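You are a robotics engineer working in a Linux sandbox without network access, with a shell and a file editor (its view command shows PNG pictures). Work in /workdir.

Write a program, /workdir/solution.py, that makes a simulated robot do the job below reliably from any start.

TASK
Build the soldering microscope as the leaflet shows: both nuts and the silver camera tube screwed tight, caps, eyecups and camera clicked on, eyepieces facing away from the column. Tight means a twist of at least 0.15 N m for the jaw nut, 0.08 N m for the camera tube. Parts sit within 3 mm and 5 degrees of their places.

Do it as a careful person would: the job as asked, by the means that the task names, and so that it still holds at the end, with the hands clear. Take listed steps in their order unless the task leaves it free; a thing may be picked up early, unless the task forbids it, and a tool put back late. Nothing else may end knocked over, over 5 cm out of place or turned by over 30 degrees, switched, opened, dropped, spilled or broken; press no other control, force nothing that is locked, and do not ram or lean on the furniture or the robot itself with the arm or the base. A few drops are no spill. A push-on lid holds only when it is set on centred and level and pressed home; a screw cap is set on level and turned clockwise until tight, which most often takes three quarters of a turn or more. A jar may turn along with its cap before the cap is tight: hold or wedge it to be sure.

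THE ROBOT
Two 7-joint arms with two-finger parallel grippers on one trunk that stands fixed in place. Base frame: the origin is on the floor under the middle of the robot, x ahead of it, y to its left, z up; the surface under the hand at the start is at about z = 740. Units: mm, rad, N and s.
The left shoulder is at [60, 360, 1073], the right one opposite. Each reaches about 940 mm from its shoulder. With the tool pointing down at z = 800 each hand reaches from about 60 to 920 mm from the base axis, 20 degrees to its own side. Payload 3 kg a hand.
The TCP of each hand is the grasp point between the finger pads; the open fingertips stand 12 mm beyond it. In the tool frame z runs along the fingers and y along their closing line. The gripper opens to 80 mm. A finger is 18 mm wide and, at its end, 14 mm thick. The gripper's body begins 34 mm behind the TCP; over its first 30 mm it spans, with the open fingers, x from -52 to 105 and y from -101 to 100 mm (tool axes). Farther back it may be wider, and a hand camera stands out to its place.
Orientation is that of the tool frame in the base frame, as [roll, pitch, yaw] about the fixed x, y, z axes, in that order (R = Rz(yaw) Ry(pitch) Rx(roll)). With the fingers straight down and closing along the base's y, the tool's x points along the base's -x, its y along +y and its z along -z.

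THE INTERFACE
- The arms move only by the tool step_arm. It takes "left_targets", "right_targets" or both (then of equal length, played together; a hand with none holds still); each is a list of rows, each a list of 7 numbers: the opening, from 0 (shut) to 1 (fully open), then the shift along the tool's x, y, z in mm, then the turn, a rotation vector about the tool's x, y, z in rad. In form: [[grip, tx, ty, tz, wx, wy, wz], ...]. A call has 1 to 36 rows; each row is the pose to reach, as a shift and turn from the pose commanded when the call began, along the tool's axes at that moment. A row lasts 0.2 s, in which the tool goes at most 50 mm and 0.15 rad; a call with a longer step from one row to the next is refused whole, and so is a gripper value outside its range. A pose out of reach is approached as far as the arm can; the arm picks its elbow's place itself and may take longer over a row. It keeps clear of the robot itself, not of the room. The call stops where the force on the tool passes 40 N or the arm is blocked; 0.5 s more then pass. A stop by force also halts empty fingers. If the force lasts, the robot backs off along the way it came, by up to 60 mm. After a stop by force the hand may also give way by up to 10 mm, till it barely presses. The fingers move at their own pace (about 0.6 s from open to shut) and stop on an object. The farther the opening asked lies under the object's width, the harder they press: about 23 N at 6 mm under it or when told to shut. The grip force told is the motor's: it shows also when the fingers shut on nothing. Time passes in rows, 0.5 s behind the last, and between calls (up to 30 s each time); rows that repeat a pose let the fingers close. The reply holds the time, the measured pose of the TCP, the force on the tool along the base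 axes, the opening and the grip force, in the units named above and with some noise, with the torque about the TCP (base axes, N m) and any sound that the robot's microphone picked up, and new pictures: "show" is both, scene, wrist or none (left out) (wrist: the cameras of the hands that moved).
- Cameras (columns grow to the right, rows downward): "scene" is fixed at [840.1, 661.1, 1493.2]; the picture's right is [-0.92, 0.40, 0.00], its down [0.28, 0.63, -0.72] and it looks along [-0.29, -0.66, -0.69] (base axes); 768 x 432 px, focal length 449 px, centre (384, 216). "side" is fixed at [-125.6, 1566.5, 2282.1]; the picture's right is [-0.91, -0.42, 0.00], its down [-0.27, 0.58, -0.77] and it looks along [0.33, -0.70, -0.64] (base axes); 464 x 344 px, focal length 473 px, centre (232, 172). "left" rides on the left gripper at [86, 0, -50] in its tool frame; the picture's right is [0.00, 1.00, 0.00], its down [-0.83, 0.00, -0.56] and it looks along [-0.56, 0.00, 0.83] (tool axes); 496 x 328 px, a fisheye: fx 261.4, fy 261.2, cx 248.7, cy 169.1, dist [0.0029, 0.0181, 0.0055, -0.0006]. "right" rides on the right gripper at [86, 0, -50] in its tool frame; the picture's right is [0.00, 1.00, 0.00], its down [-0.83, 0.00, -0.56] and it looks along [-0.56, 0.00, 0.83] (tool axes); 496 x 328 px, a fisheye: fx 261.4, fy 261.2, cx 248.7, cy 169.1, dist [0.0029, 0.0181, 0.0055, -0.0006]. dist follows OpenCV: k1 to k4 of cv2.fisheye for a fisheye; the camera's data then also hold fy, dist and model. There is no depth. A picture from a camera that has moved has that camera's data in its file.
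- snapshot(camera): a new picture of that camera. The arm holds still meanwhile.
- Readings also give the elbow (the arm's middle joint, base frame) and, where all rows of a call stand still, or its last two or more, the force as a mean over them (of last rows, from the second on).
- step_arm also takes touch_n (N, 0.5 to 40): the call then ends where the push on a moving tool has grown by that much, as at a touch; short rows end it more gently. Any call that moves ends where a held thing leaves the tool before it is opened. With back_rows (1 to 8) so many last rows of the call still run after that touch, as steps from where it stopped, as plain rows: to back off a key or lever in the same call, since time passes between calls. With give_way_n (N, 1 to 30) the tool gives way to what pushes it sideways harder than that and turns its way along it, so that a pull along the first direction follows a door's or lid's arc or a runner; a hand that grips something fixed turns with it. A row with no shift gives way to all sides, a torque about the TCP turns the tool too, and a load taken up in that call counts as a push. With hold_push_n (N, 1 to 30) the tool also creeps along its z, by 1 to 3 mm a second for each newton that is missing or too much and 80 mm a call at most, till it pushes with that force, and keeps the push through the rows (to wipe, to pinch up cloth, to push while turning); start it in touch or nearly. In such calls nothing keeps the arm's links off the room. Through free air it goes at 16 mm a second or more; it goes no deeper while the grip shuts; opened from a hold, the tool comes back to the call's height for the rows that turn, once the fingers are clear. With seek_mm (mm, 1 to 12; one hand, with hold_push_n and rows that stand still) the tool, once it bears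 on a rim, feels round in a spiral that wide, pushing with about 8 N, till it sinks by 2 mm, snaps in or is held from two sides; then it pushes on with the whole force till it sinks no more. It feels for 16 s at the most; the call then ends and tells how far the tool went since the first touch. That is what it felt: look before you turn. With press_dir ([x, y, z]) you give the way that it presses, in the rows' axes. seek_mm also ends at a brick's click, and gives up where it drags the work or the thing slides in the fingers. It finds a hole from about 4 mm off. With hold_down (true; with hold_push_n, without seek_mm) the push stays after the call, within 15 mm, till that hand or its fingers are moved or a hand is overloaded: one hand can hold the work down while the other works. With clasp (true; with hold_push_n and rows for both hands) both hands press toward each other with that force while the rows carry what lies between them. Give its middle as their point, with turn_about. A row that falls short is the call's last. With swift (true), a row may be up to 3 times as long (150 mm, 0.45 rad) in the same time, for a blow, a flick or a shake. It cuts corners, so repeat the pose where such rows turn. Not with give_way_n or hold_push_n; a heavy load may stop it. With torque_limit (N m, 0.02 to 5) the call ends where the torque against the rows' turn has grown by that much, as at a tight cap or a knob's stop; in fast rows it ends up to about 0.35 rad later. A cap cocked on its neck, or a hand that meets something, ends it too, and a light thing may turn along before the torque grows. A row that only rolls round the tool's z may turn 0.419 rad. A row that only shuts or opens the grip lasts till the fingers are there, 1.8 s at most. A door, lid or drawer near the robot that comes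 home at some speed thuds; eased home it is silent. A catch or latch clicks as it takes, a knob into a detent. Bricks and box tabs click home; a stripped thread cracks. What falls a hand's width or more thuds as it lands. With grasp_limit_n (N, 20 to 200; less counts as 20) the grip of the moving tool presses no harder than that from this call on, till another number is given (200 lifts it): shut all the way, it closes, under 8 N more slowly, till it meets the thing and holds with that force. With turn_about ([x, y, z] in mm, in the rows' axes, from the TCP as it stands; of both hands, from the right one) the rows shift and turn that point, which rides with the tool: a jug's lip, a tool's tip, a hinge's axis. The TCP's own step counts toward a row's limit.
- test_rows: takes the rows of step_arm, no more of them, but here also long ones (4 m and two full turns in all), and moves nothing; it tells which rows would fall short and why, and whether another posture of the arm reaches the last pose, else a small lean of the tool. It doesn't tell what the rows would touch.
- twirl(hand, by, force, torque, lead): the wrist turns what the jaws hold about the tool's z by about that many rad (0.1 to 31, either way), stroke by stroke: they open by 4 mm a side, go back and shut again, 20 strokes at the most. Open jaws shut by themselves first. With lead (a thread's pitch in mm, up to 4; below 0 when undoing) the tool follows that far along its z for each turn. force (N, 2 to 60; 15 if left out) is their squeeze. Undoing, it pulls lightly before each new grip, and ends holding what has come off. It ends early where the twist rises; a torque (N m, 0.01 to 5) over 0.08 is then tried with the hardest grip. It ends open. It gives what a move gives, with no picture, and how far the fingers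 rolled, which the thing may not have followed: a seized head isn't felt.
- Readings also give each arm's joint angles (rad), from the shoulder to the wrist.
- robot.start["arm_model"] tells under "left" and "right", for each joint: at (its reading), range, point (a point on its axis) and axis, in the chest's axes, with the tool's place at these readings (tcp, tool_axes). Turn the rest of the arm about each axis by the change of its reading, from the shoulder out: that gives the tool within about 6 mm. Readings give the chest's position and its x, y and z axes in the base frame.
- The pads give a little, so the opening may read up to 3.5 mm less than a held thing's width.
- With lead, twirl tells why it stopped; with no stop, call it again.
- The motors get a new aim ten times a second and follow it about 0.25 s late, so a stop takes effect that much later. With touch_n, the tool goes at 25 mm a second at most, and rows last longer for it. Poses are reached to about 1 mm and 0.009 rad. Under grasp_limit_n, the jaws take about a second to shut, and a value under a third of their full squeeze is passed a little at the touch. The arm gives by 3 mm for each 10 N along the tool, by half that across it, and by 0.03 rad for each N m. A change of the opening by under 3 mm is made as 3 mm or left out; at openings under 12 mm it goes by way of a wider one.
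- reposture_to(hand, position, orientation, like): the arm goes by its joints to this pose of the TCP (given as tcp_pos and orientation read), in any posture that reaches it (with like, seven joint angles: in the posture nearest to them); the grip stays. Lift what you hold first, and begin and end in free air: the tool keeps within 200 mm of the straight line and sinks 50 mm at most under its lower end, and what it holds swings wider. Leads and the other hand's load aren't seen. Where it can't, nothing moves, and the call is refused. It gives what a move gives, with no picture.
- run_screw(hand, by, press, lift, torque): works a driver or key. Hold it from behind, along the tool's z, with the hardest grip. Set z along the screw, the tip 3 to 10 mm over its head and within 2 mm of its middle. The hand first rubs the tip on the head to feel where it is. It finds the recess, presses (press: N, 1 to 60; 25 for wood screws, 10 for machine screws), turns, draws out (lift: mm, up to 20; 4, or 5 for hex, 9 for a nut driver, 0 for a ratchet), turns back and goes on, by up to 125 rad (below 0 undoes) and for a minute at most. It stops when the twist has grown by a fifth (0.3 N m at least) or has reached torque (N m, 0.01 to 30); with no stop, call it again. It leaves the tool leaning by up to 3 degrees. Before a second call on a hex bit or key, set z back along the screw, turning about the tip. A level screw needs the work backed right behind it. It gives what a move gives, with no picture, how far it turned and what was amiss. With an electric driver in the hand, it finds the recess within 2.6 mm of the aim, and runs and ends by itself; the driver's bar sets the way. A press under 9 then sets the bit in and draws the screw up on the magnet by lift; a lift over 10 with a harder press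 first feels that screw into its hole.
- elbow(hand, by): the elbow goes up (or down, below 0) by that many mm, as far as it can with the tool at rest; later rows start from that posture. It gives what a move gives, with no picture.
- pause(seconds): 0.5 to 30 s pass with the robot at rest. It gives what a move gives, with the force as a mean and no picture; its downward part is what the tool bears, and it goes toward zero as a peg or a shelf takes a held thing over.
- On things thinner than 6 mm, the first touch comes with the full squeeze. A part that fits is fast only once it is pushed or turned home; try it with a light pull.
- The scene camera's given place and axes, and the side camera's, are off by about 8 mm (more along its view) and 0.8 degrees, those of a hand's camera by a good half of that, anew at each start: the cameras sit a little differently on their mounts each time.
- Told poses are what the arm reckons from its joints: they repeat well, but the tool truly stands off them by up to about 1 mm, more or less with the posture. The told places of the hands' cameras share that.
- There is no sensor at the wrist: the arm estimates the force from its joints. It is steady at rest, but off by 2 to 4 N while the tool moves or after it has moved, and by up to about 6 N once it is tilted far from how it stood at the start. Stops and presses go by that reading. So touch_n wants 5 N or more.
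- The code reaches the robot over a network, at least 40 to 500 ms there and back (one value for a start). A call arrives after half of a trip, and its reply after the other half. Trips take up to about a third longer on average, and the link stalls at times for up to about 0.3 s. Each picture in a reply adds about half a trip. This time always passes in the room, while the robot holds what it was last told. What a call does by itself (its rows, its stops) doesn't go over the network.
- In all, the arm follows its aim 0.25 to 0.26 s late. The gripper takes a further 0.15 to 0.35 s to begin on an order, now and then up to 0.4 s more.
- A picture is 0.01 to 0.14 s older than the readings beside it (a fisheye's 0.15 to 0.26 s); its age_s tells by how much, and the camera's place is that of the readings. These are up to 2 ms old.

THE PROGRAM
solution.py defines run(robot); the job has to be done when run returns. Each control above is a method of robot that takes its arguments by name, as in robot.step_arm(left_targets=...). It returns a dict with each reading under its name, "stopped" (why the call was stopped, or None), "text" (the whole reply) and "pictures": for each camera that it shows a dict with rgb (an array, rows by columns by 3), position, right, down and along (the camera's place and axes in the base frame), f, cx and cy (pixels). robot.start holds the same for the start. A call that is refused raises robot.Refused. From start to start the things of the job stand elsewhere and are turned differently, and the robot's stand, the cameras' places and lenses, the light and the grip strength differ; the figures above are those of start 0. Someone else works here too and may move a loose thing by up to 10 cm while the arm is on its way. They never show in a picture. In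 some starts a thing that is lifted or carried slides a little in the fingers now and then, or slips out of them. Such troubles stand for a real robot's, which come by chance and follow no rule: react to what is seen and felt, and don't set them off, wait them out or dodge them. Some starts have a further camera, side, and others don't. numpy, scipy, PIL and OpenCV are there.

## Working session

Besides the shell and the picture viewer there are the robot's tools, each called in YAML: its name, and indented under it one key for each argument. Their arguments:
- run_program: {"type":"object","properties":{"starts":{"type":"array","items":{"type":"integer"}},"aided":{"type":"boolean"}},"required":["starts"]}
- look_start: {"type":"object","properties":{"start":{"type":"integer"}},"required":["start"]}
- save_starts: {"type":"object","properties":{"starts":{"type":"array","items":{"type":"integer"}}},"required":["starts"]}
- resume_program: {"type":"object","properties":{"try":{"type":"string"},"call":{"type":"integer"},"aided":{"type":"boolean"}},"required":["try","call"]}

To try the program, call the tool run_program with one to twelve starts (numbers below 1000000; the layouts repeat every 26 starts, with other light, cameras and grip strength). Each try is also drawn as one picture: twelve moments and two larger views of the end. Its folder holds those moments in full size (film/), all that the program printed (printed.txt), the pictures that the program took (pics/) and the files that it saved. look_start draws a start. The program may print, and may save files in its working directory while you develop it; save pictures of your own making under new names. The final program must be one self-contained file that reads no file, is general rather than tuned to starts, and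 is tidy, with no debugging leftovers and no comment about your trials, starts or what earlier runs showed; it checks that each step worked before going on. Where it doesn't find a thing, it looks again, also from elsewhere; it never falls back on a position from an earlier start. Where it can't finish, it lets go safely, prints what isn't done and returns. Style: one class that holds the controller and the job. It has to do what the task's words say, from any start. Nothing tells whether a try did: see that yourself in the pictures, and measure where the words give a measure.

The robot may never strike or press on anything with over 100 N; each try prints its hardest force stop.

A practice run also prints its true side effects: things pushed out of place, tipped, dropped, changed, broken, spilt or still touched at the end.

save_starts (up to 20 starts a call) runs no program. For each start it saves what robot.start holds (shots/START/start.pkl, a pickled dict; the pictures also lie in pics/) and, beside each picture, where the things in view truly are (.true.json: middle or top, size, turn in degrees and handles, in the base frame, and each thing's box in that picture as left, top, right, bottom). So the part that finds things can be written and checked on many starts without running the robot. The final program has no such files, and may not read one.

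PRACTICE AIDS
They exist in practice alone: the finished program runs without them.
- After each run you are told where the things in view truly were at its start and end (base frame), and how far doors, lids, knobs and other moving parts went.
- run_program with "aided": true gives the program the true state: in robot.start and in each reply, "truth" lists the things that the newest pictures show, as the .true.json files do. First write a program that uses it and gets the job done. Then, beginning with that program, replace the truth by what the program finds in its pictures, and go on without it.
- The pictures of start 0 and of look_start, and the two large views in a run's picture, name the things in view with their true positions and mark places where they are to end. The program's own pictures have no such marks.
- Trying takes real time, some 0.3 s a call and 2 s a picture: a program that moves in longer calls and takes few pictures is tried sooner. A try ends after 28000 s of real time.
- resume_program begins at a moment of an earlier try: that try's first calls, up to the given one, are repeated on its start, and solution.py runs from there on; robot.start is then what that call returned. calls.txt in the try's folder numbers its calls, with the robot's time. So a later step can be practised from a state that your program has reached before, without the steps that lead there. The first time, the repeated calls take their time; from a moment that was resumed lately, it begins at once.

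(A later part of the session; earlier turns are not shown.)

View /workdir/ends_054.png

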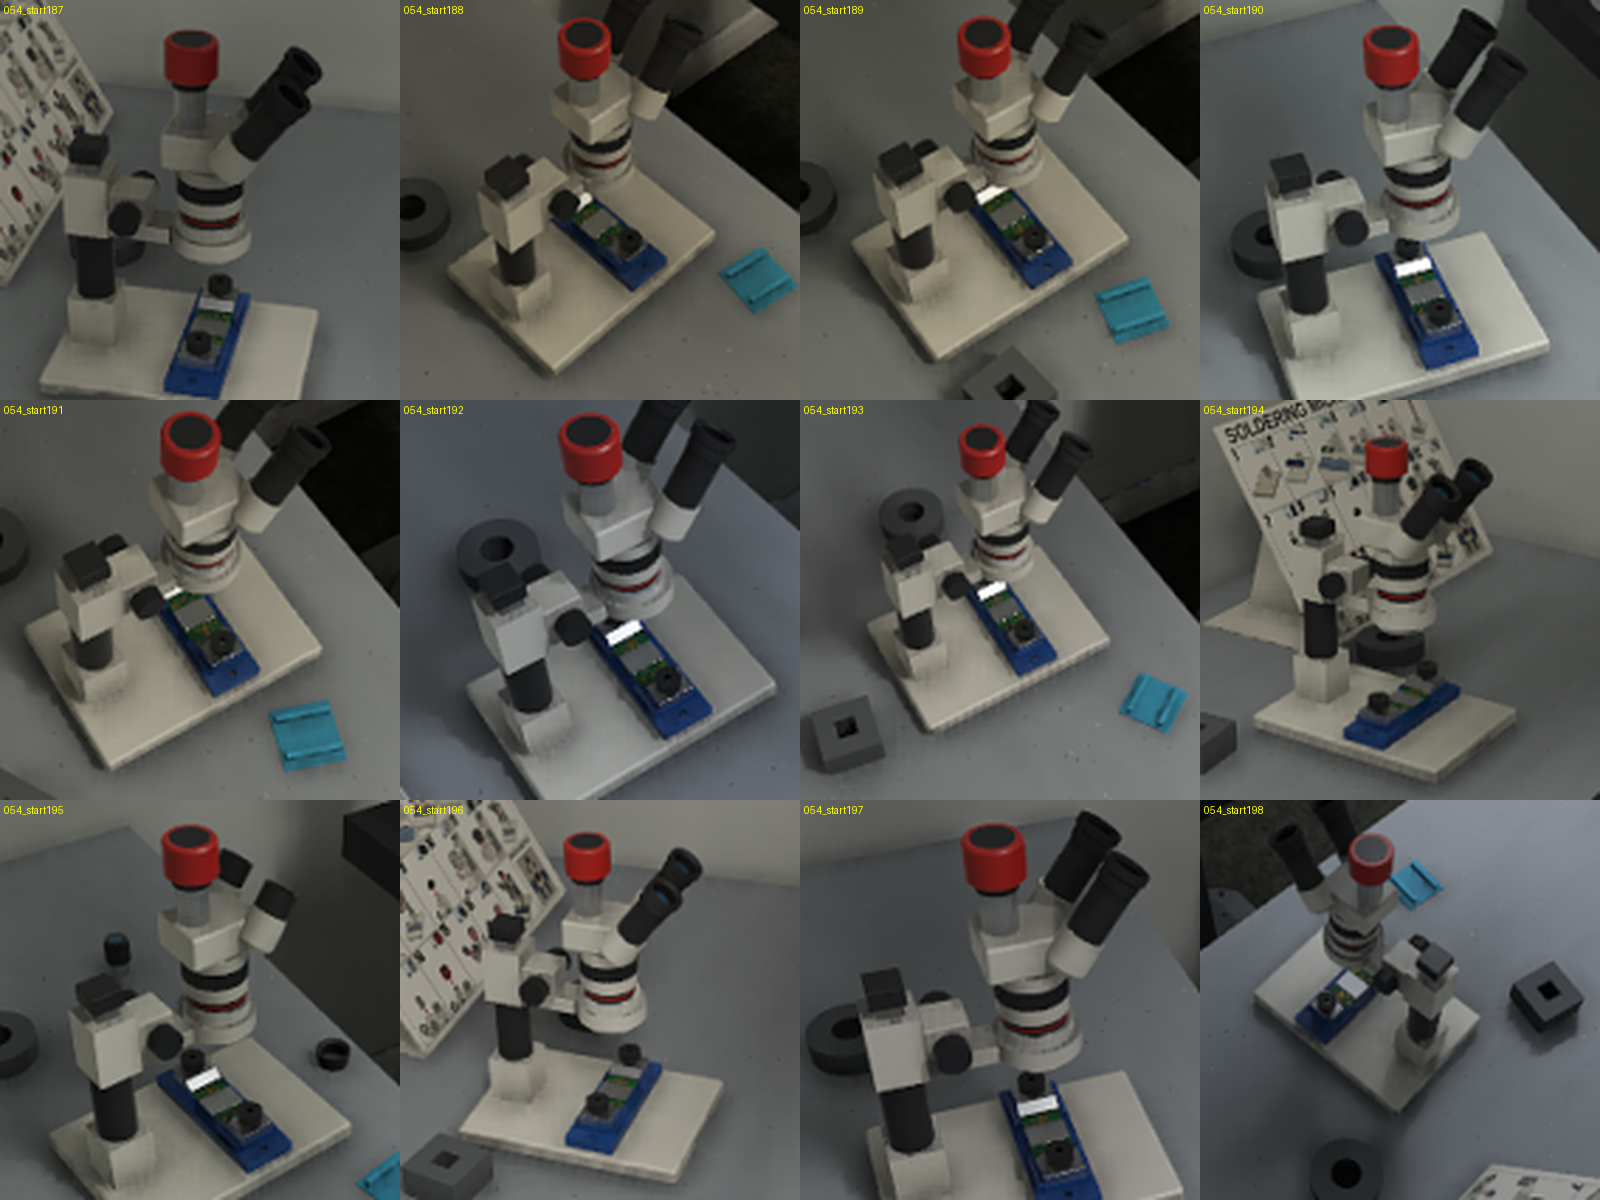

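```bash
cd /workdir && cat dev/j4_hands.py
```

```text
    # ------------------------------------------------------------ close looks

    def with_load(self, view):
        thing = self.held[view.hand]
        if thing is None:
            return view
        return changed_view(view, placed(SHAPES[thing.kind], view.tool @ thing.in_hand))

    def sight(self, things, views, doubt, axes, start=np.eye(4)):
        """Fits things to the views as one body. Its pose is the move that corrects them."""
        return fit(join(*map(solids_of, things)), start, doubt,
                   [self.with_load(view) for view in views], self.scene(*things), axes)

    def sight_head(self, things, views, turns):
        """The best such fit for things on the head, which may have turned by any of these degrees."""
        axes = self.built["head"].T @ pose(z=80)
        return max((self.sight(things, views, [1.5, 1.5, 0.8, 0.008, 0.008, 0.06], axes,
                               axes @ pose(yaw=turn * DEG) @ inverse(axes)) for turn in turns),
                   key=lambda item: item.support)

    def carried_by(self, root):
        """A thing and all that is built on it."""
        return [root, *[t for thing in self.things if thing.support is root for t in self.carried_by(thing)]]

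    def move(self, root, T):
        for thing in self.carried_by(root):
            thing.T = rigid(T @ thing.T)

    def locate(self, thing, views, doubt, axes=None, needed=FAINT):
        """Corrects a thing's pose by close views. Tells whether they show it."""
        item = self.sight([thing], views, doubt, thing.T if axes is None else axes)
        if item.support > needed:
            self.move(thing, item.T)
        return item.support > needed

    def body_of(self, thing):
        """The head, which turns in its seat, if the thing is built on it, and else the base."""
        return thing if thing.kind in ("head", "base") else self.body_of(thing.support)

    def near(self, support, mouth):
        """The things that are fast to a support round a place."""
        return [thing for thing in self.carried_by(self.body_of(support))
                if distances(solids_of(thing), mouth[:3, 3]) < 40]

    def locate_work(self, support, mouth, views):
        """Corrects the pose of all that is fast to a support by how it looks round a place."""
        body, things = self.body_of(support), self.near(support, mouth)
        if body.kind == "head":
            item = self.sight_head(things, views, (0, -9, 9, -18, 18))
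        else:
            lean = 0.008 if "column" in self.built else 0.001
            item = self.sight(things, views, [1.5, 1.5, 0.8, lean, lean, 0.01], mouth)
        if item.support > FAINT:
            self.move(body, item.T)

    def look_round(self, hand, things, mouth):
        """A view from where the tool is, and the two nearby that best fix things round a place."""
        first, scene = self.look(hand), self.obstacles(hand)
        solids, others = join(*map(solids_of, things)), self.scene(*things)
        points, start, q = self.riding_points(hand), self.aim[hand], self.joints(hand)
        across = unit(start[:3, 1] - mouth[:3, 2] * (start[:3, 1] @ mouth[:3, 2]))
        options = []
        for sideways in (-55, -20, 20, 55):
            for ahead in (-60, -30, 0, 30, 60):
                T = shifted(start, sideways * across + ahead * np.cross(across, mouth[:3, 2]))
                if carried_clearance(points, np.array([T, (T + start) / 2]), scene).min() > 12:
                    view = changed_view(self.with_load(first), join(), T @ inverse(start))
                    options.append((T, information(view, solids, others, mouth)))
        known = np.diag(np.array([2, 2, 1, 0.01, 0.01, 0.01]) ** -2.0)
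        known += information(self.with_load(first), solids, others, mouth)
        views, usual = [first], self.posture(hand, start, scene, q, 3.0)[0]
        while options and len(views) < 3:
            best = np.argmin([np.linalg.inv(known + gain)[:2, :2].trace() for _, gain in options])
            T, gain = options.pop(best)
            if self.posture(hand, T, scene, q, 3.0)[0] < usual + 1.5:
                if len(views) > 1 and carried_clearance(points, (T + self.aim[hand])[None] / 2, scene)[0] < 12:
                    self.glide(hand, start)
                views.append(self.look(hand, T))
                known += gain
                options = [option for option in options if np.linalg.norm(option[0] - T) > 38]
        self.glide(hand, start)
        return views

    def holds(self, hand):
        """Whether the fingers press on something as wide as the part. A rubber cup gives way."""
        def fits():
            gap = self.now[hand + "_grip_width"] - thing.origin.grip.width
            return self.now[hand + "_finger_force"] > 1.5 and (thing.kind == "cup" or -4 < gap < 3)

        thing = self.held[hand]
        if not fits():
            self.call("pause", seconds=1)
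        return fits()

    def check_hold(self, hand):
        if self.held[hand] and not self.holds(hand):
            raise RuntimeError(f"the {self.held[hand].kind} is not in the fingers")

    def gauge(self, hand, views):
        """Corrects how the thing sits in the fingers: as before, or slid a little or far.

        Tells whether it has slid, or None if the views do not show it. A slide has to be plainer in a
        single view, or for a cup, which is soft.
        """
        def trial(shift, lean, slide=np.eye(4)):
            doubt = [shift, min(shift, 0.4), shift, min(lean, 0.006), lean, min(lean, 0.006)]
            return fit(SHAPES[thing.kind], tool @ slide @ before, doubt, riding, join(), tool)

        def shown(item):
            return item.support * item.seen

        thing, tool, before = self.held[hand], views[-1].tool, self.held[hand].in_hand
        self.check_hold(hand)
        if thing.kind == "cup":
            width = self.now[hand + "_grip_width"] + PAD_GIVE * self.now[hand + "_finger_force"]
            views = [squeezed_view(view, width, thing.origin.grip.width) for view in views]
        riding = [changed_view(view, self.scene(), tool @ inverse(view.tool)) for view in views]
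        points = surface_points(SHAPES[thing.kind], 20)
        reach = np.linalg.norm(apply(before, points), axis=1).max()
        best = trial(0.3, 0.012) if len(views) > 1 else trial(0.2, min(0.25 / reach, 0.012))
        item = max(trial(2.5, 0.06), trial(6.0, 0.15), key=evidence)
        margin = 1.15 if len(views) > 1 and thing.kind != "cup" else 1.5
        if item.support > FAINT and shown(item) > margin * shown(best):
            best = item
        if best.support < 0.35:
            item = max((trial(3.0, 0.08, pose(x, 0, z, pitch=lean))
                        for x, z, lean in product((-8, 0, 8), (0, 9, 18), (-0.27, 0, 0.27))), key=evidence)
            if item.support > CLEAR and shown(item) > 2 * shown(best):
                best = item
        if best.support < HINT:
            return None
        thing.in_hand = inverse(tool) @ best.T
        return np.linalg.norm(apply(thing.in_hand, points) - apply(before, points), axis=1).max() > 0.9

    # ------------------------------------------------------------ taking and putting

    def grasp(self, hand, T, grip):
        """Goes down on a part at that pose and shuts the fingers."""
        goal = T @ grip.T
        self.glide(hand, goal, step=5, touch_n=8)
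        if np.linalg.norm(self.tool(hand)[:3, 3] - goal[:3, 3]) > 3:
            raise RuntimeError("the fingers met something")
        self.glide(hand, opening=grip.width - SQUEEZE)

    def pick(self, plan):
        thing, stance = plan.thing, plan.take
        hand, turn = stance.hand, inverse(thing.T) @ stance.T
        upright = KIT[thing.kind].turns == 0 and abs(thing.T[2, 2]) > 0.7
        self.reach_for(stance)
        doubt, views = level_doubt(3, 1e-4 if upright else 0.05, 0.7, 0.03 if thing.down else 1e-4), []
        for height in (stance.way, 25 * unit(stance.way)):
            views.append(self.look(hand, shifted(thing.T @ turn @ stance.grip.T, height)))
            place = thing.T[:3, 3]
            if not self.locate(thing, views[-1:], doubt, pose(*place)):
                self.forget(thing, place)
                raise RuntimeError(f"the {thing.kind} is not where it was")
        if np.linalg.norm(thing.T[:3, 3] - place) < 3:
            self.locate(thing, views, doubt, pose(*place))
        stance.T = thing.T @ turn
        self.grasp(hand, stance.T, stance.grip)
        self.take_hold(thing, stance.T, stance)
        self.back_off(hand)
        view = self.look(hand)
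        if not thing.down and thing.kind not in ("cup", "tube"):
            self.centre_camera(view)
        if self.gauge(hand, [view]) is None:
            raise RuntimeError(f"the {thing.kind} has turned in the fingers")

    def centre_camera(self, view):
        """Corrects a camera's mount, and the view, by the held part, which is midway between the
        fingers. What the camera sees as far off as where it was calibrated stays as it is."""
        thing = self.held[view.hand]
        item = fit(SHAPES[thing.kind], view.tool @ thing.in_hand, [1, 1, 1, 1e-3, 0.01, 1e-3],
                   [view], self.scene(), view.tool)
        if item.support > CLEAR:
            self.mount[view.hand] = self.mount[view.hand] @ pose(z=260, pitch=item.move[1] / 170) @ pose(z=-260)
            view.T = view.tool @ self.mount[view.hand]

    def take_hold(self, thing, T, origin):
        """Notes that the fingers have shut on a part at that pose, and by which stance it can be put back."""
        slide = to_twist(inverse(self.tool(origin.hand)) @ T @ origin.grip.T) * [1, 0, 1, 0, 1, 0]
        thing.origin, thing.in_hand = origin, from_twist(slide) @ inverse(origin.grip.T)
        self.held[origin.hand] = thing
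        self.check_hold(origin.hand)

    def hand_over(self, plan):
        give, take = plan.meeting
        self.reach_for(give)
        self.gauge(give.hand, [self.look(give.hand)])
        self.glide(give.hand, give.T @ inverse(plan.thing.in_hand))
        self.reach_for(take)
        bulge = SQUEEZE if plan.thing.kind == "cup" else 0
        self.glide(take.hand, shifted(take.T @ take.grip.T, take.way / 3), opening_for(take.grip) + bulge)
        self.grasp(take.hand, take.T, take.grip)
        self.release(give.hand, take.T)
        self.take_hold(plan.thing, take.T, plan.put)

    def ease_off(self, hand, way):
        """Draws back till the tool no longer pushes along a way."""
        push = max(-way @ self.now[hand + "_wrist_force"], 0)
        self.glide(hand, shifted(self.aim[hand], -way * GIVE * push), step=3, rest=1)
        self.aim[hand] = self.tool(hand)

    def press(self, hand, way, force, **options):
        """Pushes along a way with a force, and eases off again."""
        self.glide(hand, rest=4, hold_push_n=force, press_dir=(way @ self.aim[hand][:3, :3]).tolist(), **options)
        self.ease_off(hand, way)

    def press_home(self, hand, way):
        """Pushes harder and harder till there is a click. Tells whether there was one."""
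        start = self.tool(hand)[:3, 3]
        for force in (12, 18, 24, 30):
            if not self.clicked() and (self.tool(hand)[:3, 3] - start) @ way < 8:
                self.press(hand, way, force)
        return self.clicked()

    def clicked(self):
        return any("snap" in sound or "click" in sound for sound in self.sounds)

    def lower(self, hand, T, depth, beyond=3):
        """Brings the held part straight to a pose or so far beyond, till it touches. It feels its way
        closely over the last mm of that depth."""
        goal, way = T @ inverse(self.held[hand].in_hand), unit(self.stance[hand].way)
        if not self.glide(hand, shifted(goal, way * (depth + 3)), step=5, rest=1, touch_n=10):
            return
        goal = self.aim[hand] @ inverse(self.tool(hand)) @ goal
        legs = [(depth - 8, 1.5, 7), (8, 5, 9)] if depth > 22 else []
        for height, pace, force in [*legs, (-beyond, 1.5, 7)]:
            if not self.glide(hand, shifted(goal, way * height), step=pace, touch_n=force):
                break

    def line_up(self, hand, support, mouth):
        """Looks at the held part and at a mouth on a support from several sides, and brings the part
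        close over it. If it seems to have slid in the fingers on that way, all is done anew."""
        thing, stance = self.held[hand], self.stance[hand]
        doubt = [0.5, 0.5, 0.3, 0.004, 0.004, 0.008 if KIT[support.kind].turns else 1e-4]
        for attempt in range(3):
            views = self.look_round(hand, self.near(support, support.T @ mouth), support.T @ mouth)
            slid = self.gauge(hand, views)
            self.locate_work(support, support.T @ mouth, views)
            self.locate(support, views, doubt, support.T @ mouth)
            stance.way, before = (support.T @ mouth)[:3, 2] * np.linalg.norm(stance.way), thing.in_hand
            self.glide(hand, support.T @ mouth @ pose(z=12) @ inverse(before))
            if attempt == 2 or attempt and not slid or not self.gauge(hand, [self.look(hand)]):
                return
            thing.in_hand = before
            self.back_off(hand)

    def release(self, hand, T):
        """Lets go of the part, which is then at that pose, and draws back."""
        thing, self.held[hand] = self.held[hand], None
        thing.T = T
        self.draw_back(hand)

    def set_down(self, stance):
        """Lowers the held part till it stands, and lets go. If it stops too high, it is tried again."""
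        hand, way = stance.hand, unit(stance.way)
        self.reach_for(stance)
        for _ in range(3):
            self.gauge(hand, [self.look(hand)])
            self.lower(hand, stance.T, 35, 25)
            self.ease_off(hand, -way)
            if ((self.tool(hand) @ self.held[hand].in_hand)[:3, 3] - stance.T[:3, 3]) @ way < 5:
                break
        self.release(hand, stance.T)

    def carry(self, plan):
        """Takes a part to another place on the bench."""
        thing, hand = plan.thing, plan.put.hand
        self.pick(plan)
        if plan.meeting:
            self.hand_over(plan)
        self.set_down(plan.put)
        while distances(solids_of(thing), apply(self.aim[hand], self.riding_points(hand))).min() < 15:
            self.glide(hand, shifted(self.aim[hand], 25 * UP))
        thing.lift = None
        if thing.down or thing.kind == "column":
            self.forget(thing, apply(plan.put.T, SHAPES[thing.kind]["T"][:, :3, 3].mean(0)))

    def insert(self, hand, step, seat, stray):
        """Lines the held part up with its seat, straying so far, and puts it in. Tells whether it went in.

        Where it stops short it may have slid in the fingers. On the rim it then feels for the
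        opening, and further in it is set straight and pushed on. Deep on a long seat it can be let go.
        """
        def offset():
            return inverse(support.T @ seat) @ self.tool(hand) @ thing.in_hand

        def is_in():
            return self.clicked() or offset()[2, 3] - step.thread < np.clip(step.lead / 4, 2.5, 7) + 2 * step.click

        thing, support = self.held[hand], self.built[step.support]
        self.line_up(hand, support, seat @ pose(z=step.lead))
        way, seat = unit(self.stance[hand].way), seat @ pose(*self.chance.normal(0, stray, 2))
        self.sounds = []
        self.lower(hand, support.T @ seat @ pose(z=step.thread), step.lead - step.thread)
        self.ease_off(hand, -way)
        for force in (8, 12, 18):
            if is_in() or self.gauge(hand, [self.look(hand)]) and is_in():
                break
            height = offset()[2, 3]
            if height > step.lead - 3 and force > 8:
                break
            if height > step.lead - 3:
                self.press(hand, -way, force, seek_mm=3)
            else:
                straight = support.T @ seat @ pose(*apply(offset(), (step.lead - height) / 2 * UP)[:2], height)
                goal = straight @ inverse(thing.in_hand)
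                self.glide(hand, goal, step=1.0, touch_n=force)
                self.glide(hand, shifted(goal, -way * (height - step.thread + 3)), step=3, touch_n=force)
                self.ease_off(hand, -way)
        if step.lead > 40 and offset()[2, 3] < 20:
            return True
        return is_in() and (not step.click or self.press_home(hand, -way))

    def check_seat(self, hand, thing, support, seat):
        """Looks whether a part that was let go sits on its seat, and notes just how."""
        views = self.look_round(hand, [thing], thing.T)
        self.locate_work(support, thing.T, views)
        thing.T = support.T @ seat
        doubt = [1.5, 1.5, 2, 0.015, 0.015, 0.02 if KIT[thing.kind].turns else 1e-4]
        if not self.locate(thing, views, doubt, needed=HINT):
            self.forget(thing, thing.T[:3, 3])
            raise RuntimeError("it has not stayed in its place")
        off = to_twist(inverse(support.T @ seat) @ thing.T)
        if np.linalg.norm(off[:3]) > 3 or np.linalg.norm(off[3:]) > 5 * DEG:
            raise RuntimeError("it does not sit right")
        thing.T = support.T @ seat if thing.kind == "eyepiece" else thing.T @ pose(z=-off[2])

    def put(self, plan, step):
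        """Puts the held part on its seat. A part that has to click is not let go before it has."""
        thing, support, hand = plan.thing, self.built[step.support], plan.put.hand
        seat = inverse(support.T) @ plan.put.T
        self.reach_for(plan.put)
        for stray in (0, 0, 0.5, 0.7):
            if self.insert(hand, step, seat, stray):
                break
            self.back_off(hand)
        else:
            raise RuntimeError("it does not go on")
        thing.down, thing.lift, seat = None, plan.put.way, step.seat @ pose(z=step.thread)
        self.release(hand, support.T @ seat)
        if not step.click:
            self.check_seat(hand, thing, support, seat)
        thing.support, self.built[step.name] = support, thing
```

```bash
cd /workdir && cat dev/j6_job.py
```

```text
    # ------------------------------------------------------------ the job

    def lose(self, hand):
        thing, self.held[hand] = self.held[hand], None
        self.forget(thing, self.tool(hand)[:3, 3])

    def let_go(self, hand):
        """Sets what a hand holds down on whatever is under it."""
        self.glide(hand, shifted(self.aim[hand], UP * (TABLE_Z - self.aim[hand][2, 3])), step=5, touch_n=8)
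        self.lose(hand)
        self.glide(hand, opening=FULLY_OPEN)
        self.glide(hand, shifted(self.aim[hand], HOVER * UP), step=10)

    def recover(self):
        """Brings the hands into free air, and puts back what they hold. That grip counts as more
        awkward from then on. A part that has bumped and hangs in an unknown way is left there."""
        bumped = "force" in (self.now.get("stopped") or "")
        for hand in HANDS:
            thing, stance = self.held[hand], self.stance[hand]
            if thing:
                thing.origin.grip.cost += 0.7
                if not self.holds(hand):
                    self.lose(hand)
                elif bumped and not stance and self.gauge(hand, [self.look(hand)]) is None:
                    self.let_go(hand)
            if stance:
                if not self.held[hand] and self.opening[hand] < opening_for(stance.grip):
                    self.glide(hand, opening=opening_for(stance.grip))
                self.back_off(hand)
        for thing in filter(None, list(self.held.values())):
            self.set_down(thing.origin)

    def persist(self, action, *arguments):
        """Tries an action again and again, each time from a safe state."""
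        for tries_left in range(5, -1, -1):
            try:
                self.recover()
                return action(*arguments)
            except (RuntimeError, ValueError):
                if not tries_left:
                    raise

    def goals(self, step, hover=LOW_HOVER):
        """The poses in which a step's part may be seated, and the way back from there."""
        goal = self.built[step.support].T @ step.seat
        return [goal @ turn for turn in symmetries(step.kind)], goal[:3, 2] * (step.lead + hover)

    def plan_step(self, step, things):
        return self.plan(things, *self.goals(step, SEAT_HOVER)) or self.plan(things, *self.goals(step))

    def prepare(self, step):
        """A plan for a step. Till there is one, the head is turned or parts are set aside."""
        for _ in range(6):
            self.account_for_parts()
            things = self.loose(step.kind)
            things = ([thing for thing in things if thing.lift is not None]
                      or [thing for thing in things if thing.down] or things)
            plan = things[0].down not in (None, FOOT) and self.plan_aside(things[0])
            if plan:
                self.carry(plan)
                continue
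            plan = self.plan_step(step, things)
            if plan:
                return plan
            askew = self.easy_head_turn(self.plan_step, step, things) if step.kind in ("eyepiece", "cup") else None
            if askew is None:
                self.set_aside(things[0], *self.goals(step))
            else:
                self.turn_head(askew)
        raise RuntimeError(f"no hand can bring the {step.name} to its place")

    def do(self, step):
        if step.name not in self.built:
            if step.kind in ("holder", "column", "arm", "head"):
                self.make_room()
            plan = self.prepare(step)
            self.pick(plan)
            self.put(plan, step)
        thing = self.built[step.name]
        if step.thread and not thing.fast:
            self.screw(step)
        if step is STEPS[-1]:
            self.locate_head(next(hand for hand in HANDS if self.stance[hand]))
        if step.kind == "tube" or step is STEPS[-1]:
            self.turn_head()

    def rest(self):
        for hand in HANDS:
            self.park(hand)

    def build(self):
        done = 0
        try:
            self.persist(self.survey)
            for step in STEPS:
                self.persist(self.do, step)
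                done += 1
        except (RuntimeError, ValueError, LookupError) as trouble:
            print(f"Stopped, as {trouble}. Not done: {', '.join(step.name for step in STEPS[done:])}.")
        try:
            self.persist(self.rest)
        except (RuntimeError, ValueError) as trouble:
            print(f"The arms are not parked, as {trouble}.")
            for hand in filter(self.held.get, HANDS):
                with suppress(RuntimeError):
                    self.let_go(hand)


def run(robot):
    MicroscopeBuilder(robot).build()
```

```bash
cd /workdir && cat dev/j2_see.py
```

```text
    # ------------------------------------------------------------ finding things

    def look_from(self, hand, point, bearing, slant, distance):
        """A picture of a point from the nearest clear place in that direction, if there is one."""
        self.make_way(hand)
        scene, points = join(self.obstacles(hand), self.unseen()), self.riding_points(hand)
        back = -apply(pose(yaw=bearing, pitch=-slant), [0, 0, -1.0])
        for further in range(0, 240, 30):
            T = aimed_tool(self.mount[hand], point + back * (distance + further), bearing, slant)
            if carried_clearance(points, T[None], join(scene, self.arms[hand].pedestal))[0] > 30:
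                cost, q = self.posture(hand, T, scene)
                if cost < 2.5:
                    self.travel(hand, T, q)
                    return [self.look(hand)]
        return []

    def overview(self, stray=0.0):
        """Pictures from high up that cover the bench, from places that stray so far from the usual."""
        views = []
        for hand in HANDS:
            side = self.arms[hand].side
            for x, y, bearing, slant in OVERVIEW:
                eye = np.r_[[x, y * side] + self.chance.uniform(-stray, stray, 2), 1130]
                views += self.look_from(hand, eye, bearing * side * DEG, slant * DEG, 0)
        return views

    def look_about(self, point):
        """Close pictures of a place from several sides."""
        views = []
        for hand in sorted(HANDS, key=lambda hand: np.linalg.norm(self.arms[hand].point[0] - point)):
            ahead = np.arctan2(*(point - self.arms[hand].point[0])[1::-1])
            for turn, slant in ((-1.1, 0.5), (0, 0.15), (0, 0.7), (1.1, 0.5)) if len(views) < 3 else ():
                views += self.look_from(hand, point, ahead + turn, slant, 200)
        return views

    def calibrate(self, base, views):
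        """Corrects each camera's mount, and the views, by how the base plate looks in them."""
        item = guess(SHAPES["base"], base.T, level_doubt(6, 0.04, 0.7))
        errors = fine_fit([item], views, self.scene(base), (5, 3, 1.5, 0.9), calibrate=True)
        base.T = item.T
        for hand in HANDS:
            self.mount[hand] = self.mount[hand] @ from_twist(errors[hand])
        for view in views:
            view.T = view.tool @ self.mount[view.hand]

    def missing(self, kind):
        return KIT[kind].count - sum(thing.kind == kind for thing in self.things)

    def add(self, kind, T):
        """A thing has a support once it is built on. One that only sits there has a way to be lifted,
        and one that has fallen a direction that points down."""
        thing = SimpleNamespace(kind=kind, T=T, found_at=T[:3, 3], support=None, lift=None, fast=False, down=None)
        self.things.append(thing)
        return thing

    def forget(self, thing, place):
        """Takes a thing for missing, and notes where to look for it: at that place and where it lay."""
        self.things = [other for other in self.things if other is not thing]
        self.hints[thing.kind] = [np.r_[spot[:2], TABLE_Z] for spot in (place, thing.found_at)]
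        self.lost.add(thing.kind)

    def racks(self, kind):
        return [thing for thing in self.things if thing.kind == KIT[kind].rack]

    def find_base(self, views):
        """The base is found before the cameras are calibrated, so each trial fit calibrates them."""
        trials = []
        for T in likely_poses(SHAPES["base"], 1, views, self.bounds, {}, 3, self.room):
            for yaw in (0, PI):
                trials.append(guess(SHAPES["base"], T @ pose(yaw=yaw), level_doubt(6, 0.04, 0.7)))
                fine_fit(trials[-1:], best_views(views, T[:3, 3], 8), BENCH, (4, 2, 1), calibrate=True)
        best = max(trials, key=lambda item: item.support, default=None)
        if best is None or best.support < FAINT:
            raise RuntimeError("the base is not found")
        return self.add("base", best.T)

    def candidates(self, kind, way, views, bounds, maps, count, floor=0):
        """Fits of a part that lies in a way at the likeliest places, each with the support for a
        pose that looks alike."""
        scene = self.scene(*self.racks(kind)) if way.rack else self.scene()
        doubt = level_doubt(4, 0.1 if way.turns else 1e-4, *((1.5, 0.04) if way.down else ()))
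        doubt = [4, 15, 0.5, 1e-4, 0.02, 0.02] if kind == "leaflet" else doubt
        for T in likely_poses(way.shape, way.turns, views, bounds, maps, count, scene, floor):
            near = best_views(views, T[:3, 3] + 10 * UP, 6)
            poses = [T @ pose(yaw=2 * PI * k / way.alike) for k in range(max(1, way.alike // max(way.turns, 1)))]
            *rivals, best = sorted((fit(way.shape, turned, doubt, near, scene, turned) for turned in poses),
                                   key=lambda item: item.support)
            best.kind, best.way, best.down, best.views = kind, way, way.down, near
            best.rank, best.rival = best.support, rivals[-1].support if rivals else 0.0
            yield best

    def lost_candidates(self, kind, views, bounds, maps, wary):
        """Fits of a part that may have fallen over, off its rack, onto the base or against something."""
        items, scene = [], self.scene(*self.racks(kind))
        floors = (0, PLATE_TOP, TRAY_TOP) if kind == "board" else (0, PLATE_TOP)
        for down, floor in product([None, *FALLS[kind][0]], floors):
            items += self.candidates(kind, lie(kind, down), views, bounds, maps, 2 if floor else 4, floor)
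        for item in items:
            halves = [placed(SHAPES[kind], item.way.rest), SHAPES[item.way.rack]] if item.way.rack else []
            for half, other in zip(halves, halves[::-1]):
                around = join(scene, placed(other, item.T))
                if fit(half, item.T, level_doubt(1, 0.02), item.views, around).support < FAINT:
                    item.support = 0.0
        for item in sorted(items, key=lambda item: evidence(item) * credit(item, item.views, scene))[-3:]:
            if HINT < item.support < 0.55 and not item.way.rack:
                leaning = leaning_fit(item, item.views, self.scene())
                if evidence(leaning) > 1.2 * evidence(item):
                    item.T, item.support, item.seen = leaning.T, leaning.support, leaning.seen
                    item.down = item.down or FOOT
        for item in items:
            item.support *= credit(item, item.views, scene, 0.0 if wary else 0.8)
            item.rank, item.rival = item.support * item.seen ** 0.25, 1.0
        items.sort(key=lambda item: evidence(item) * (0.95 if item.down else 1))
        return [item for k, item in enumerate(items)
                if not any(np.linalg.norm(better.T[:2, 3] - item.T[:2, 3]) < 12 for better in items[k + 1:])]

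    def find(self, kinds, views, place=None, wary=True):
        """Adds the missing things of these kinds that the views show clearly on the bench, all over
        it or round a place, and notes where others may lie. While wary, it takes a thing that
        might lie in another way only from a close look."""
        bounds, maps, items, hints = np.array(self.bounds), {}, [], {kind: [] for kind in kinds}
        if place is not None:
            bounds = np.clip(np.repeat(place[:2], 2) + [-160, 160, -160, 160],
                             bounds[[0, 0, 2, 2]], bounds[[1, 1, 3, 3]] + [0, 0, 90, 90])
        for kind in filter(self.missing, kinds):
            items += (self.lost_candidates(kind, views, bounds, maps, wary) if kind in self.lost
                      else self.candidates(kind, lie(kind), views, bounds, maps, 4 + 3 * KIT[kind].count))
        for item in sorted(items, key=lambda item: -item.rank):
            kind, spot = item.kind, np.r_[item.T[:2, 3], TABLE_Z]
            others = [thing for thing in self.things if thing.kind != item.way.rack]
            points = apply(item.T, surface_points(item.shape[item.shape["drawn"]], 10))
            solids = join(*[solids_of(thing) for thing in others if thing.kind != "leaflet" or kind not in self.lost])
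            if (not self.missing(kind) or distances(solids, points).min() < (-7 if item.down else -4)
                    or kind in self.lost and distances(solids, points.mean(0)) < 0):
                continue
            close = place is not None and np.linalg.norm(spot - place) < 40
            if item.support > CLEAR and (close or not wary or item.rival < 0.85 * item.support):
                if kind in self.lost and hints[kind]:
                    continue
                self.things = others
                sunk = depth_in_bench(item) if item.down else 0
                self.add(kind, shifted(item.T, sunk * UP) @ item.way.rest).down = item.down
                if item.way.rack:
                    self.add(item.way.rack, item.T)
            elif (item.support > (HINT if place is None else FAINT) and not close
                  and all(np.linalg.norm(spot - hint) > 30 for hint in hints[kind])):
                hints[kind].append(spot)
        for kind in kinds:
            self.hints[kind] = hints[kind][:3] + self.hints[kind]

    def search(self, kind):
        """Looks for the missing parts of a kind: where they may lie, and then all over the bench."""
        visited, rounds = [], 0
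        for _ in range(16):
            if not self.missing(kind):
                self.hints[kind] = []
                return
            self.hints[kind] = [hint for hint in self.hints[kind]
                                if all(np.linalg.norm(hint - place) > 25 for place in visited)]
            place = self.hints[kind].pop(0) if self.hints[kind] else None
            visited, rounds = ([], rounds + 1) if place is None else ([*visited, place], rounds)
            views = self.overview(40) if place is None else self.look_about(place)
            if views:
                self.find([kind], views, place, wary=rounds < 2)
        raise LookupError(f"a {kind} is not found")

    def account_for_parts(self):
        for kinds in SEARCH_ORDER:
            for kind in kinds:
                self.search(kind)

    def survey(self):
        """Finds the bench, the base and the parts, and calibrates the hand cameras on the way."""
        views = self.overview(0 if self.bounds is None else 40)
        corner = bench_corner(views)
        x, y = corner[:2, 3]
        self.bounds = (x + 8, x + 650, y + 15, y + 1110)
        self.room, self.things = join(BENCH, placed(SURROUNDINGS, corner)), []
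        base = self.built["base"] = self.find_base(views)
        self.calibrate(base, views)
        self.find(SEARCH_ORDER[0], views)
        self.find(["leaflet"], views, wary=False)
        for hand in HANDS[::-1]:
            for bearing, slant in CALIBRATION:
                views += self.look_from(hand, apply(base.T, [10, 0, 25]),
                                        bearing * self.arms[hand].side * DEG, slant * DEG, 200)
        self.calibrate(base, views)
        for kinds in SEARCH_ORDER:
            self.find(kinds, views)
```

```bash
cd /workdir && grep -n "SEARCH\|cand" runs/054_start195/trace.txt | tail -32 | cut -c1-260; sed -n '/SEARCH.*777. -630/,+14p' runs/054_start195/trace.txt | cut -c1-200; grep -n "SURROUNDINGS\b" -A6 dev/c5_parts.py | head -30; grep -n '"eyepiece"' dev/c5_parts.py dev/c8_plan.py; ls runs/054_start195/pics | tail -100 | head -70 | tr '\n' ' '
```

```text
69:* SEARCH ['jaw'] [516. 323.]
78:  cand jaw 516,323,0:0.66/249 607,386,-1:0.31/242 510,300,0:0.23/250 626,310,-1:0.20/209 471,232,-0:0.18/214
823:* SEARCH ['ring'] [ 694. -220.]
833:  cand ring 721,-330,0:0.63/339 579,-87,24d(0.99,0,-0.14):0.27/155 579,-111,19d(0.99,0,-0.14):0.15/201 642,-267,20d(0,0,1):0.06/726 611,-147,0d(0.99,0,-0.14):0.08/331
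834:* SEARCH ['ring'] [ 721. -330.]
844:  cand ring 721,-330,0:0.63/445 860,-404,1d(0.99,0,-0.14):0.12/138 641,-260,20d(0,0,1):0.06/680 723,-259,21d(0.99,0,-0.14):0.07/184 596,-190,0d(0.99,0,-0.14):0.06/258
1248:* SEARCH ['eyepiece'] [519. -77.]
1261:  cand eyepiece 468,-77,-0d(1,0,0):0.25/115 503,83,1d(1,0,0):0.01/144 504,56,-1d(1,0,0):0.00/148 529,55,-0:0.00/117 533,-110,20d(1,0,0):0.00/225
1262:* SEARCH ['eyepiece'] [875. -59.]
1298:  cand eyepiece 777,-630,8d(0,0,-1):0.28/96 638,-260,20d(0,0,1):0.16/107 467,-65,20d(0,0,1):0.15/110 473,-90,-0d(1,0,0):0.06/144 765,-614,-0d(0,0,1):0.02/108
1299:* SEARCH ['eyepiece'] [ 777. -630.]
1305:  cand eyepiece 767,-630,16d(0,0,-1):0.17/34 922,-471,26d(0,0,-1):0.09/42 921,-486,20d(1,0,0):0.06/37 923,-503,20d(1,0,0):0.06/33 871,-611,0d(1,0,0):0.02/34
1340:  cand eyepiece 773,-625,11d(0,0,-1):0.26/99 931,-414,20d(1,0,0):0.25/58 469,-64,20d(0,0,1):0.16/138 909,-406,19d(1,0,0):0.17/108 743,-605,0:0.14/111
1341:* SEARCH ['eyepiece'] [ 773. -625.]
1347:  cand eyepiece 918,-476,20d(1,0,0):0.21/46 924,-508,27d(1,0,0):0.19/45 774,-619,0:0.13/35 911,-502,20d(0,0,1):0.10/45 922,-556,0d(1,0,0):0.09/35
1348:* SEARCH ['eyepiece'] [ 931. -414.]
1354:  cand eyepiece 910,-422,33d(0,0,-1):0.22/106 893,-377,26d(0,0,-1):0.20/118 902,-411,-0:0.12/93 890,-303,-1d(1,0,0):0.12/62 884,-322,0:0.11/92
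1389:  cand eyepiece 928,-492,31d(1,0,0):0.21/91 768,-616,-0d(0,0,1):0.19/112 910,-411,19d(1,0,0):0.17/109 638,-260,20d(0,0,1):0.16/126 743,-602,0:0.14/124
1390:* SEARCH ['eyepiece'] [ 928. -492.]
1395:  cand eyepiece 922,-468,22d(0,0,1):0.28/89 900,-470,-0:0.13/94 777,-600,-0:0.13/94 903,-503,0:0.12/92 893,-377,-0:0.10/84
1396:* SEARCH ['eyepiece'] [ 768. -616.]
1402:  cand eyepiece 922,-476,24d(1,0,0):0.20/46 768,-634,8d(0,0,-1):0.16/35 918,-495,20d(1,0,0):0.12/42 770,-620,0d(0,0,1):0.12/43 749,-618,0d(0,0,1):0.08/42
1403:* SEARCH ['eyepiece'] [ 910. -411.]
1409:  cand eyepiece 927,-417,31d(0,0,-1):0.22/99 893,-310,1d(0,0,1):0.18/71 900,-376,-0:0.15/84 900,-411,-0:0.13/84 914,-408,21d(1,0,0):0.12/82
1444:  cand eyepiece 471,-79,5d(1,0,0):0.28/118 932,-415,20d(1,0,0):0.25/52 762,-619,-0d(0,0,1):0.17/122 905,-407,19d(1,0,0):0.16/119 638,-261,19d(0,0,1):0.14/125
1445:* SEARCH ['eyepiece'] [ 932. -415.]
1450:  cand eyepiece 922,-424,32d(0,0,-1):0.24/112 915,-407,37d(1,0,0):0.19/91 898,-379,1d(0,0,1):0.15/78 898,-480,-0:0.11/86 901,-411,0:0.11/93
1451:* SEARCH ['eyepiece'] [ 762. -619.]
1457:  cand eyepiece 915,-457,20d(1,0,0):0.22/44 919,-476,20d(1,0,0):0.21/45 778,-626,4d(0,0,-1):0.18/37 909,-494,27d(0,0,-1):0.14/46 751,-619,0d(0,0,1):0.07/42
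1489:  cand eyepiece 926,-407,27d(1,0,0):0.33/85 909,-410,19d(1,0,0):0.16/110 766,-613,-1d(0,0,1):0.17/82 637,-263,19d(0,0,1):0.13/107 742,-604,0:0.13/101
1490:* SEARCH ['eyepiece'] [ 926. -407.]
1495:  cand eyepiece 921,-420,29d(0,0,-1):0.20/108 895,-309,1d(0,0,1):0.18/72 915,-408,21d(1,0,0):0.13/82 798,-285,6d(1,0,0):0.12/45 902,-491,-0:0.11/77
* SEARCH ['eyepiece'] [ 777. -630.]
  #828 repos r [] p=[ 702.8 -462.4 1140.6] F=[1.2 2.2 0.7] Tz=-0.08 w=54.1 g=0.1 t=1781.6 
  #829 repos r [] p=[ 764.8 -518.  1037.9] F=[-0.3  2.2 -0.3] Tz=-0.02 w=54.1 g=0.1 t=1783.2 
  #830 step_ r ['show'] p=[ 764.7 -518.  1038. ] F=[-1.   1.3 -0.6] Tz=-0.21 w=54.1 g=0.0 t=1784.5 
  #831 repos r [] p=[ 740.7 -464.4 1040.5] F=[ 0.7  1.2 -0.8] Tz=-0.09 w=54.1 g=0.2 t=1786.2 
  #832 repos r [] p=[ 330.3 -369.9 1299.5] F=[ 0.   0.8 -0.9] Tz=-0.06 w=54.1 g=0.0 t=1789.4 
  cand eyepiece 767,-630,16d(0,0,-1):0.17/34 922,-471,26d(0,0,-1):0.09/42 921,-486,20d(1,0,0):0.06/37 923,-503,20d(1,0,0):0.06/33 871,-611,0d(1,0,0):0.02/34
  #833 repos l [] p=[ 430.2  344.3 1051.1] F=[-0.1  1.9  1.7] Tz=0.05 w=39.6 g=0.0 t=1794.4 
  #834 step_ l ['show'] p=[ 430.   344.6 1050.9] F=[-0.9  1.3  1.6] Tz=0.05 w=39.6 g=0.1 t=1795.7 
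  #835 repos l [] p=[ 410.6   95.8 1051. ] F=[0.2 0.1 0.5] Tz=0.16 w=39.6 g=0.1 t=1797.7 
  #836 step_ l ['show'] p=[ 410.9   96.2 1051. ] F=[0.5 0.3 0.4] Tz=0.15 w=39.6 g=0.2 t=1799.0 
  #837 repos l [] p=[ 487.9   64.2 1040.8] F=[-1.1 -0.4  1. ] Tz=0.15 w=39.6 g=0.1 t=1800.8 
  #838 step_ l ['show'] p=[ 487.9   64.3 1040.9] F=[-1.1 -0.4  1. ] Tz=0.13 w=39.6 g=0.0 t=1802.0 
  #839 repos l [] p=[ 474.7  133.9 1047.5] F=[ 0.1 -0.6  1.9] Tz=0.05 w=39.6 g=0.0 t=1804.0 
  #840 step_ l ['show'] p=[ 474.7  133.9 1047.6] F=[-0.1 -0.8  2. ] Tz=0.05 w=39.6 g=0.1 t=1805.4 
325:SURROUNDINGS = join(keep_out(-1000, 2000, -110, -5, 1300), keep_out(705, 800, -100, 2000, 1300),
326-                    keep_out(330, 700, 1085, 2000, 400))
dev/c5_parts.py:61:    "eyepiece": join(
dev/c5_parts.py:82:    "camera": part(1, 0), "sleeve": part(1, 0), "eyepiece": part(2, 0), "cup": part(2, 0),
dev/c5_parts.py:171:    "eyepiece": grips(29.1, 34, 0),
dev/c5_parts.py:211:    "eyepiece": ([FLANK, TOP], all_round(29.1, 31) + all_round(22.4, 3)),
875_right.json 875_right.png 877_right.json 877_right.png 880_right.json 880_right.png 882_right.json 882_right.png 884_right.json 884_right.png 887_right.json 887_right.png 890_right.json 890_right.png 894_left.json 894_left.png 896_left.json 896_left.png 898_left.json 898_left.png 900_left.json 900_left.png 902_left.json 902_left.png 904_left.json 904_left.png 906_left.json 906_left.png 908_left.json 908_left.png 911_right.json 911_right.png 913_right.json 913_right.png 915_right.json 915_right.png 917_right.json 917_right.png 920_right.json 920_right.png 922_right.json 922_right.png 924_right.json 924_right.png 926_right.json 926_right.png 930_right.json 930_right.png 935_right.json 935_right.png 939_left.json 939_left.png 941_left.json 941_left.png 943_left.json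 943_left.png 945_left.json 945_left.png 947_left.json 947_left.png 949_left.json 949_left.png 951_left.json 951_left.png 953_left.json 953_left.png 956_right.json 956_right.png 958_right.json 958_right.png 
```

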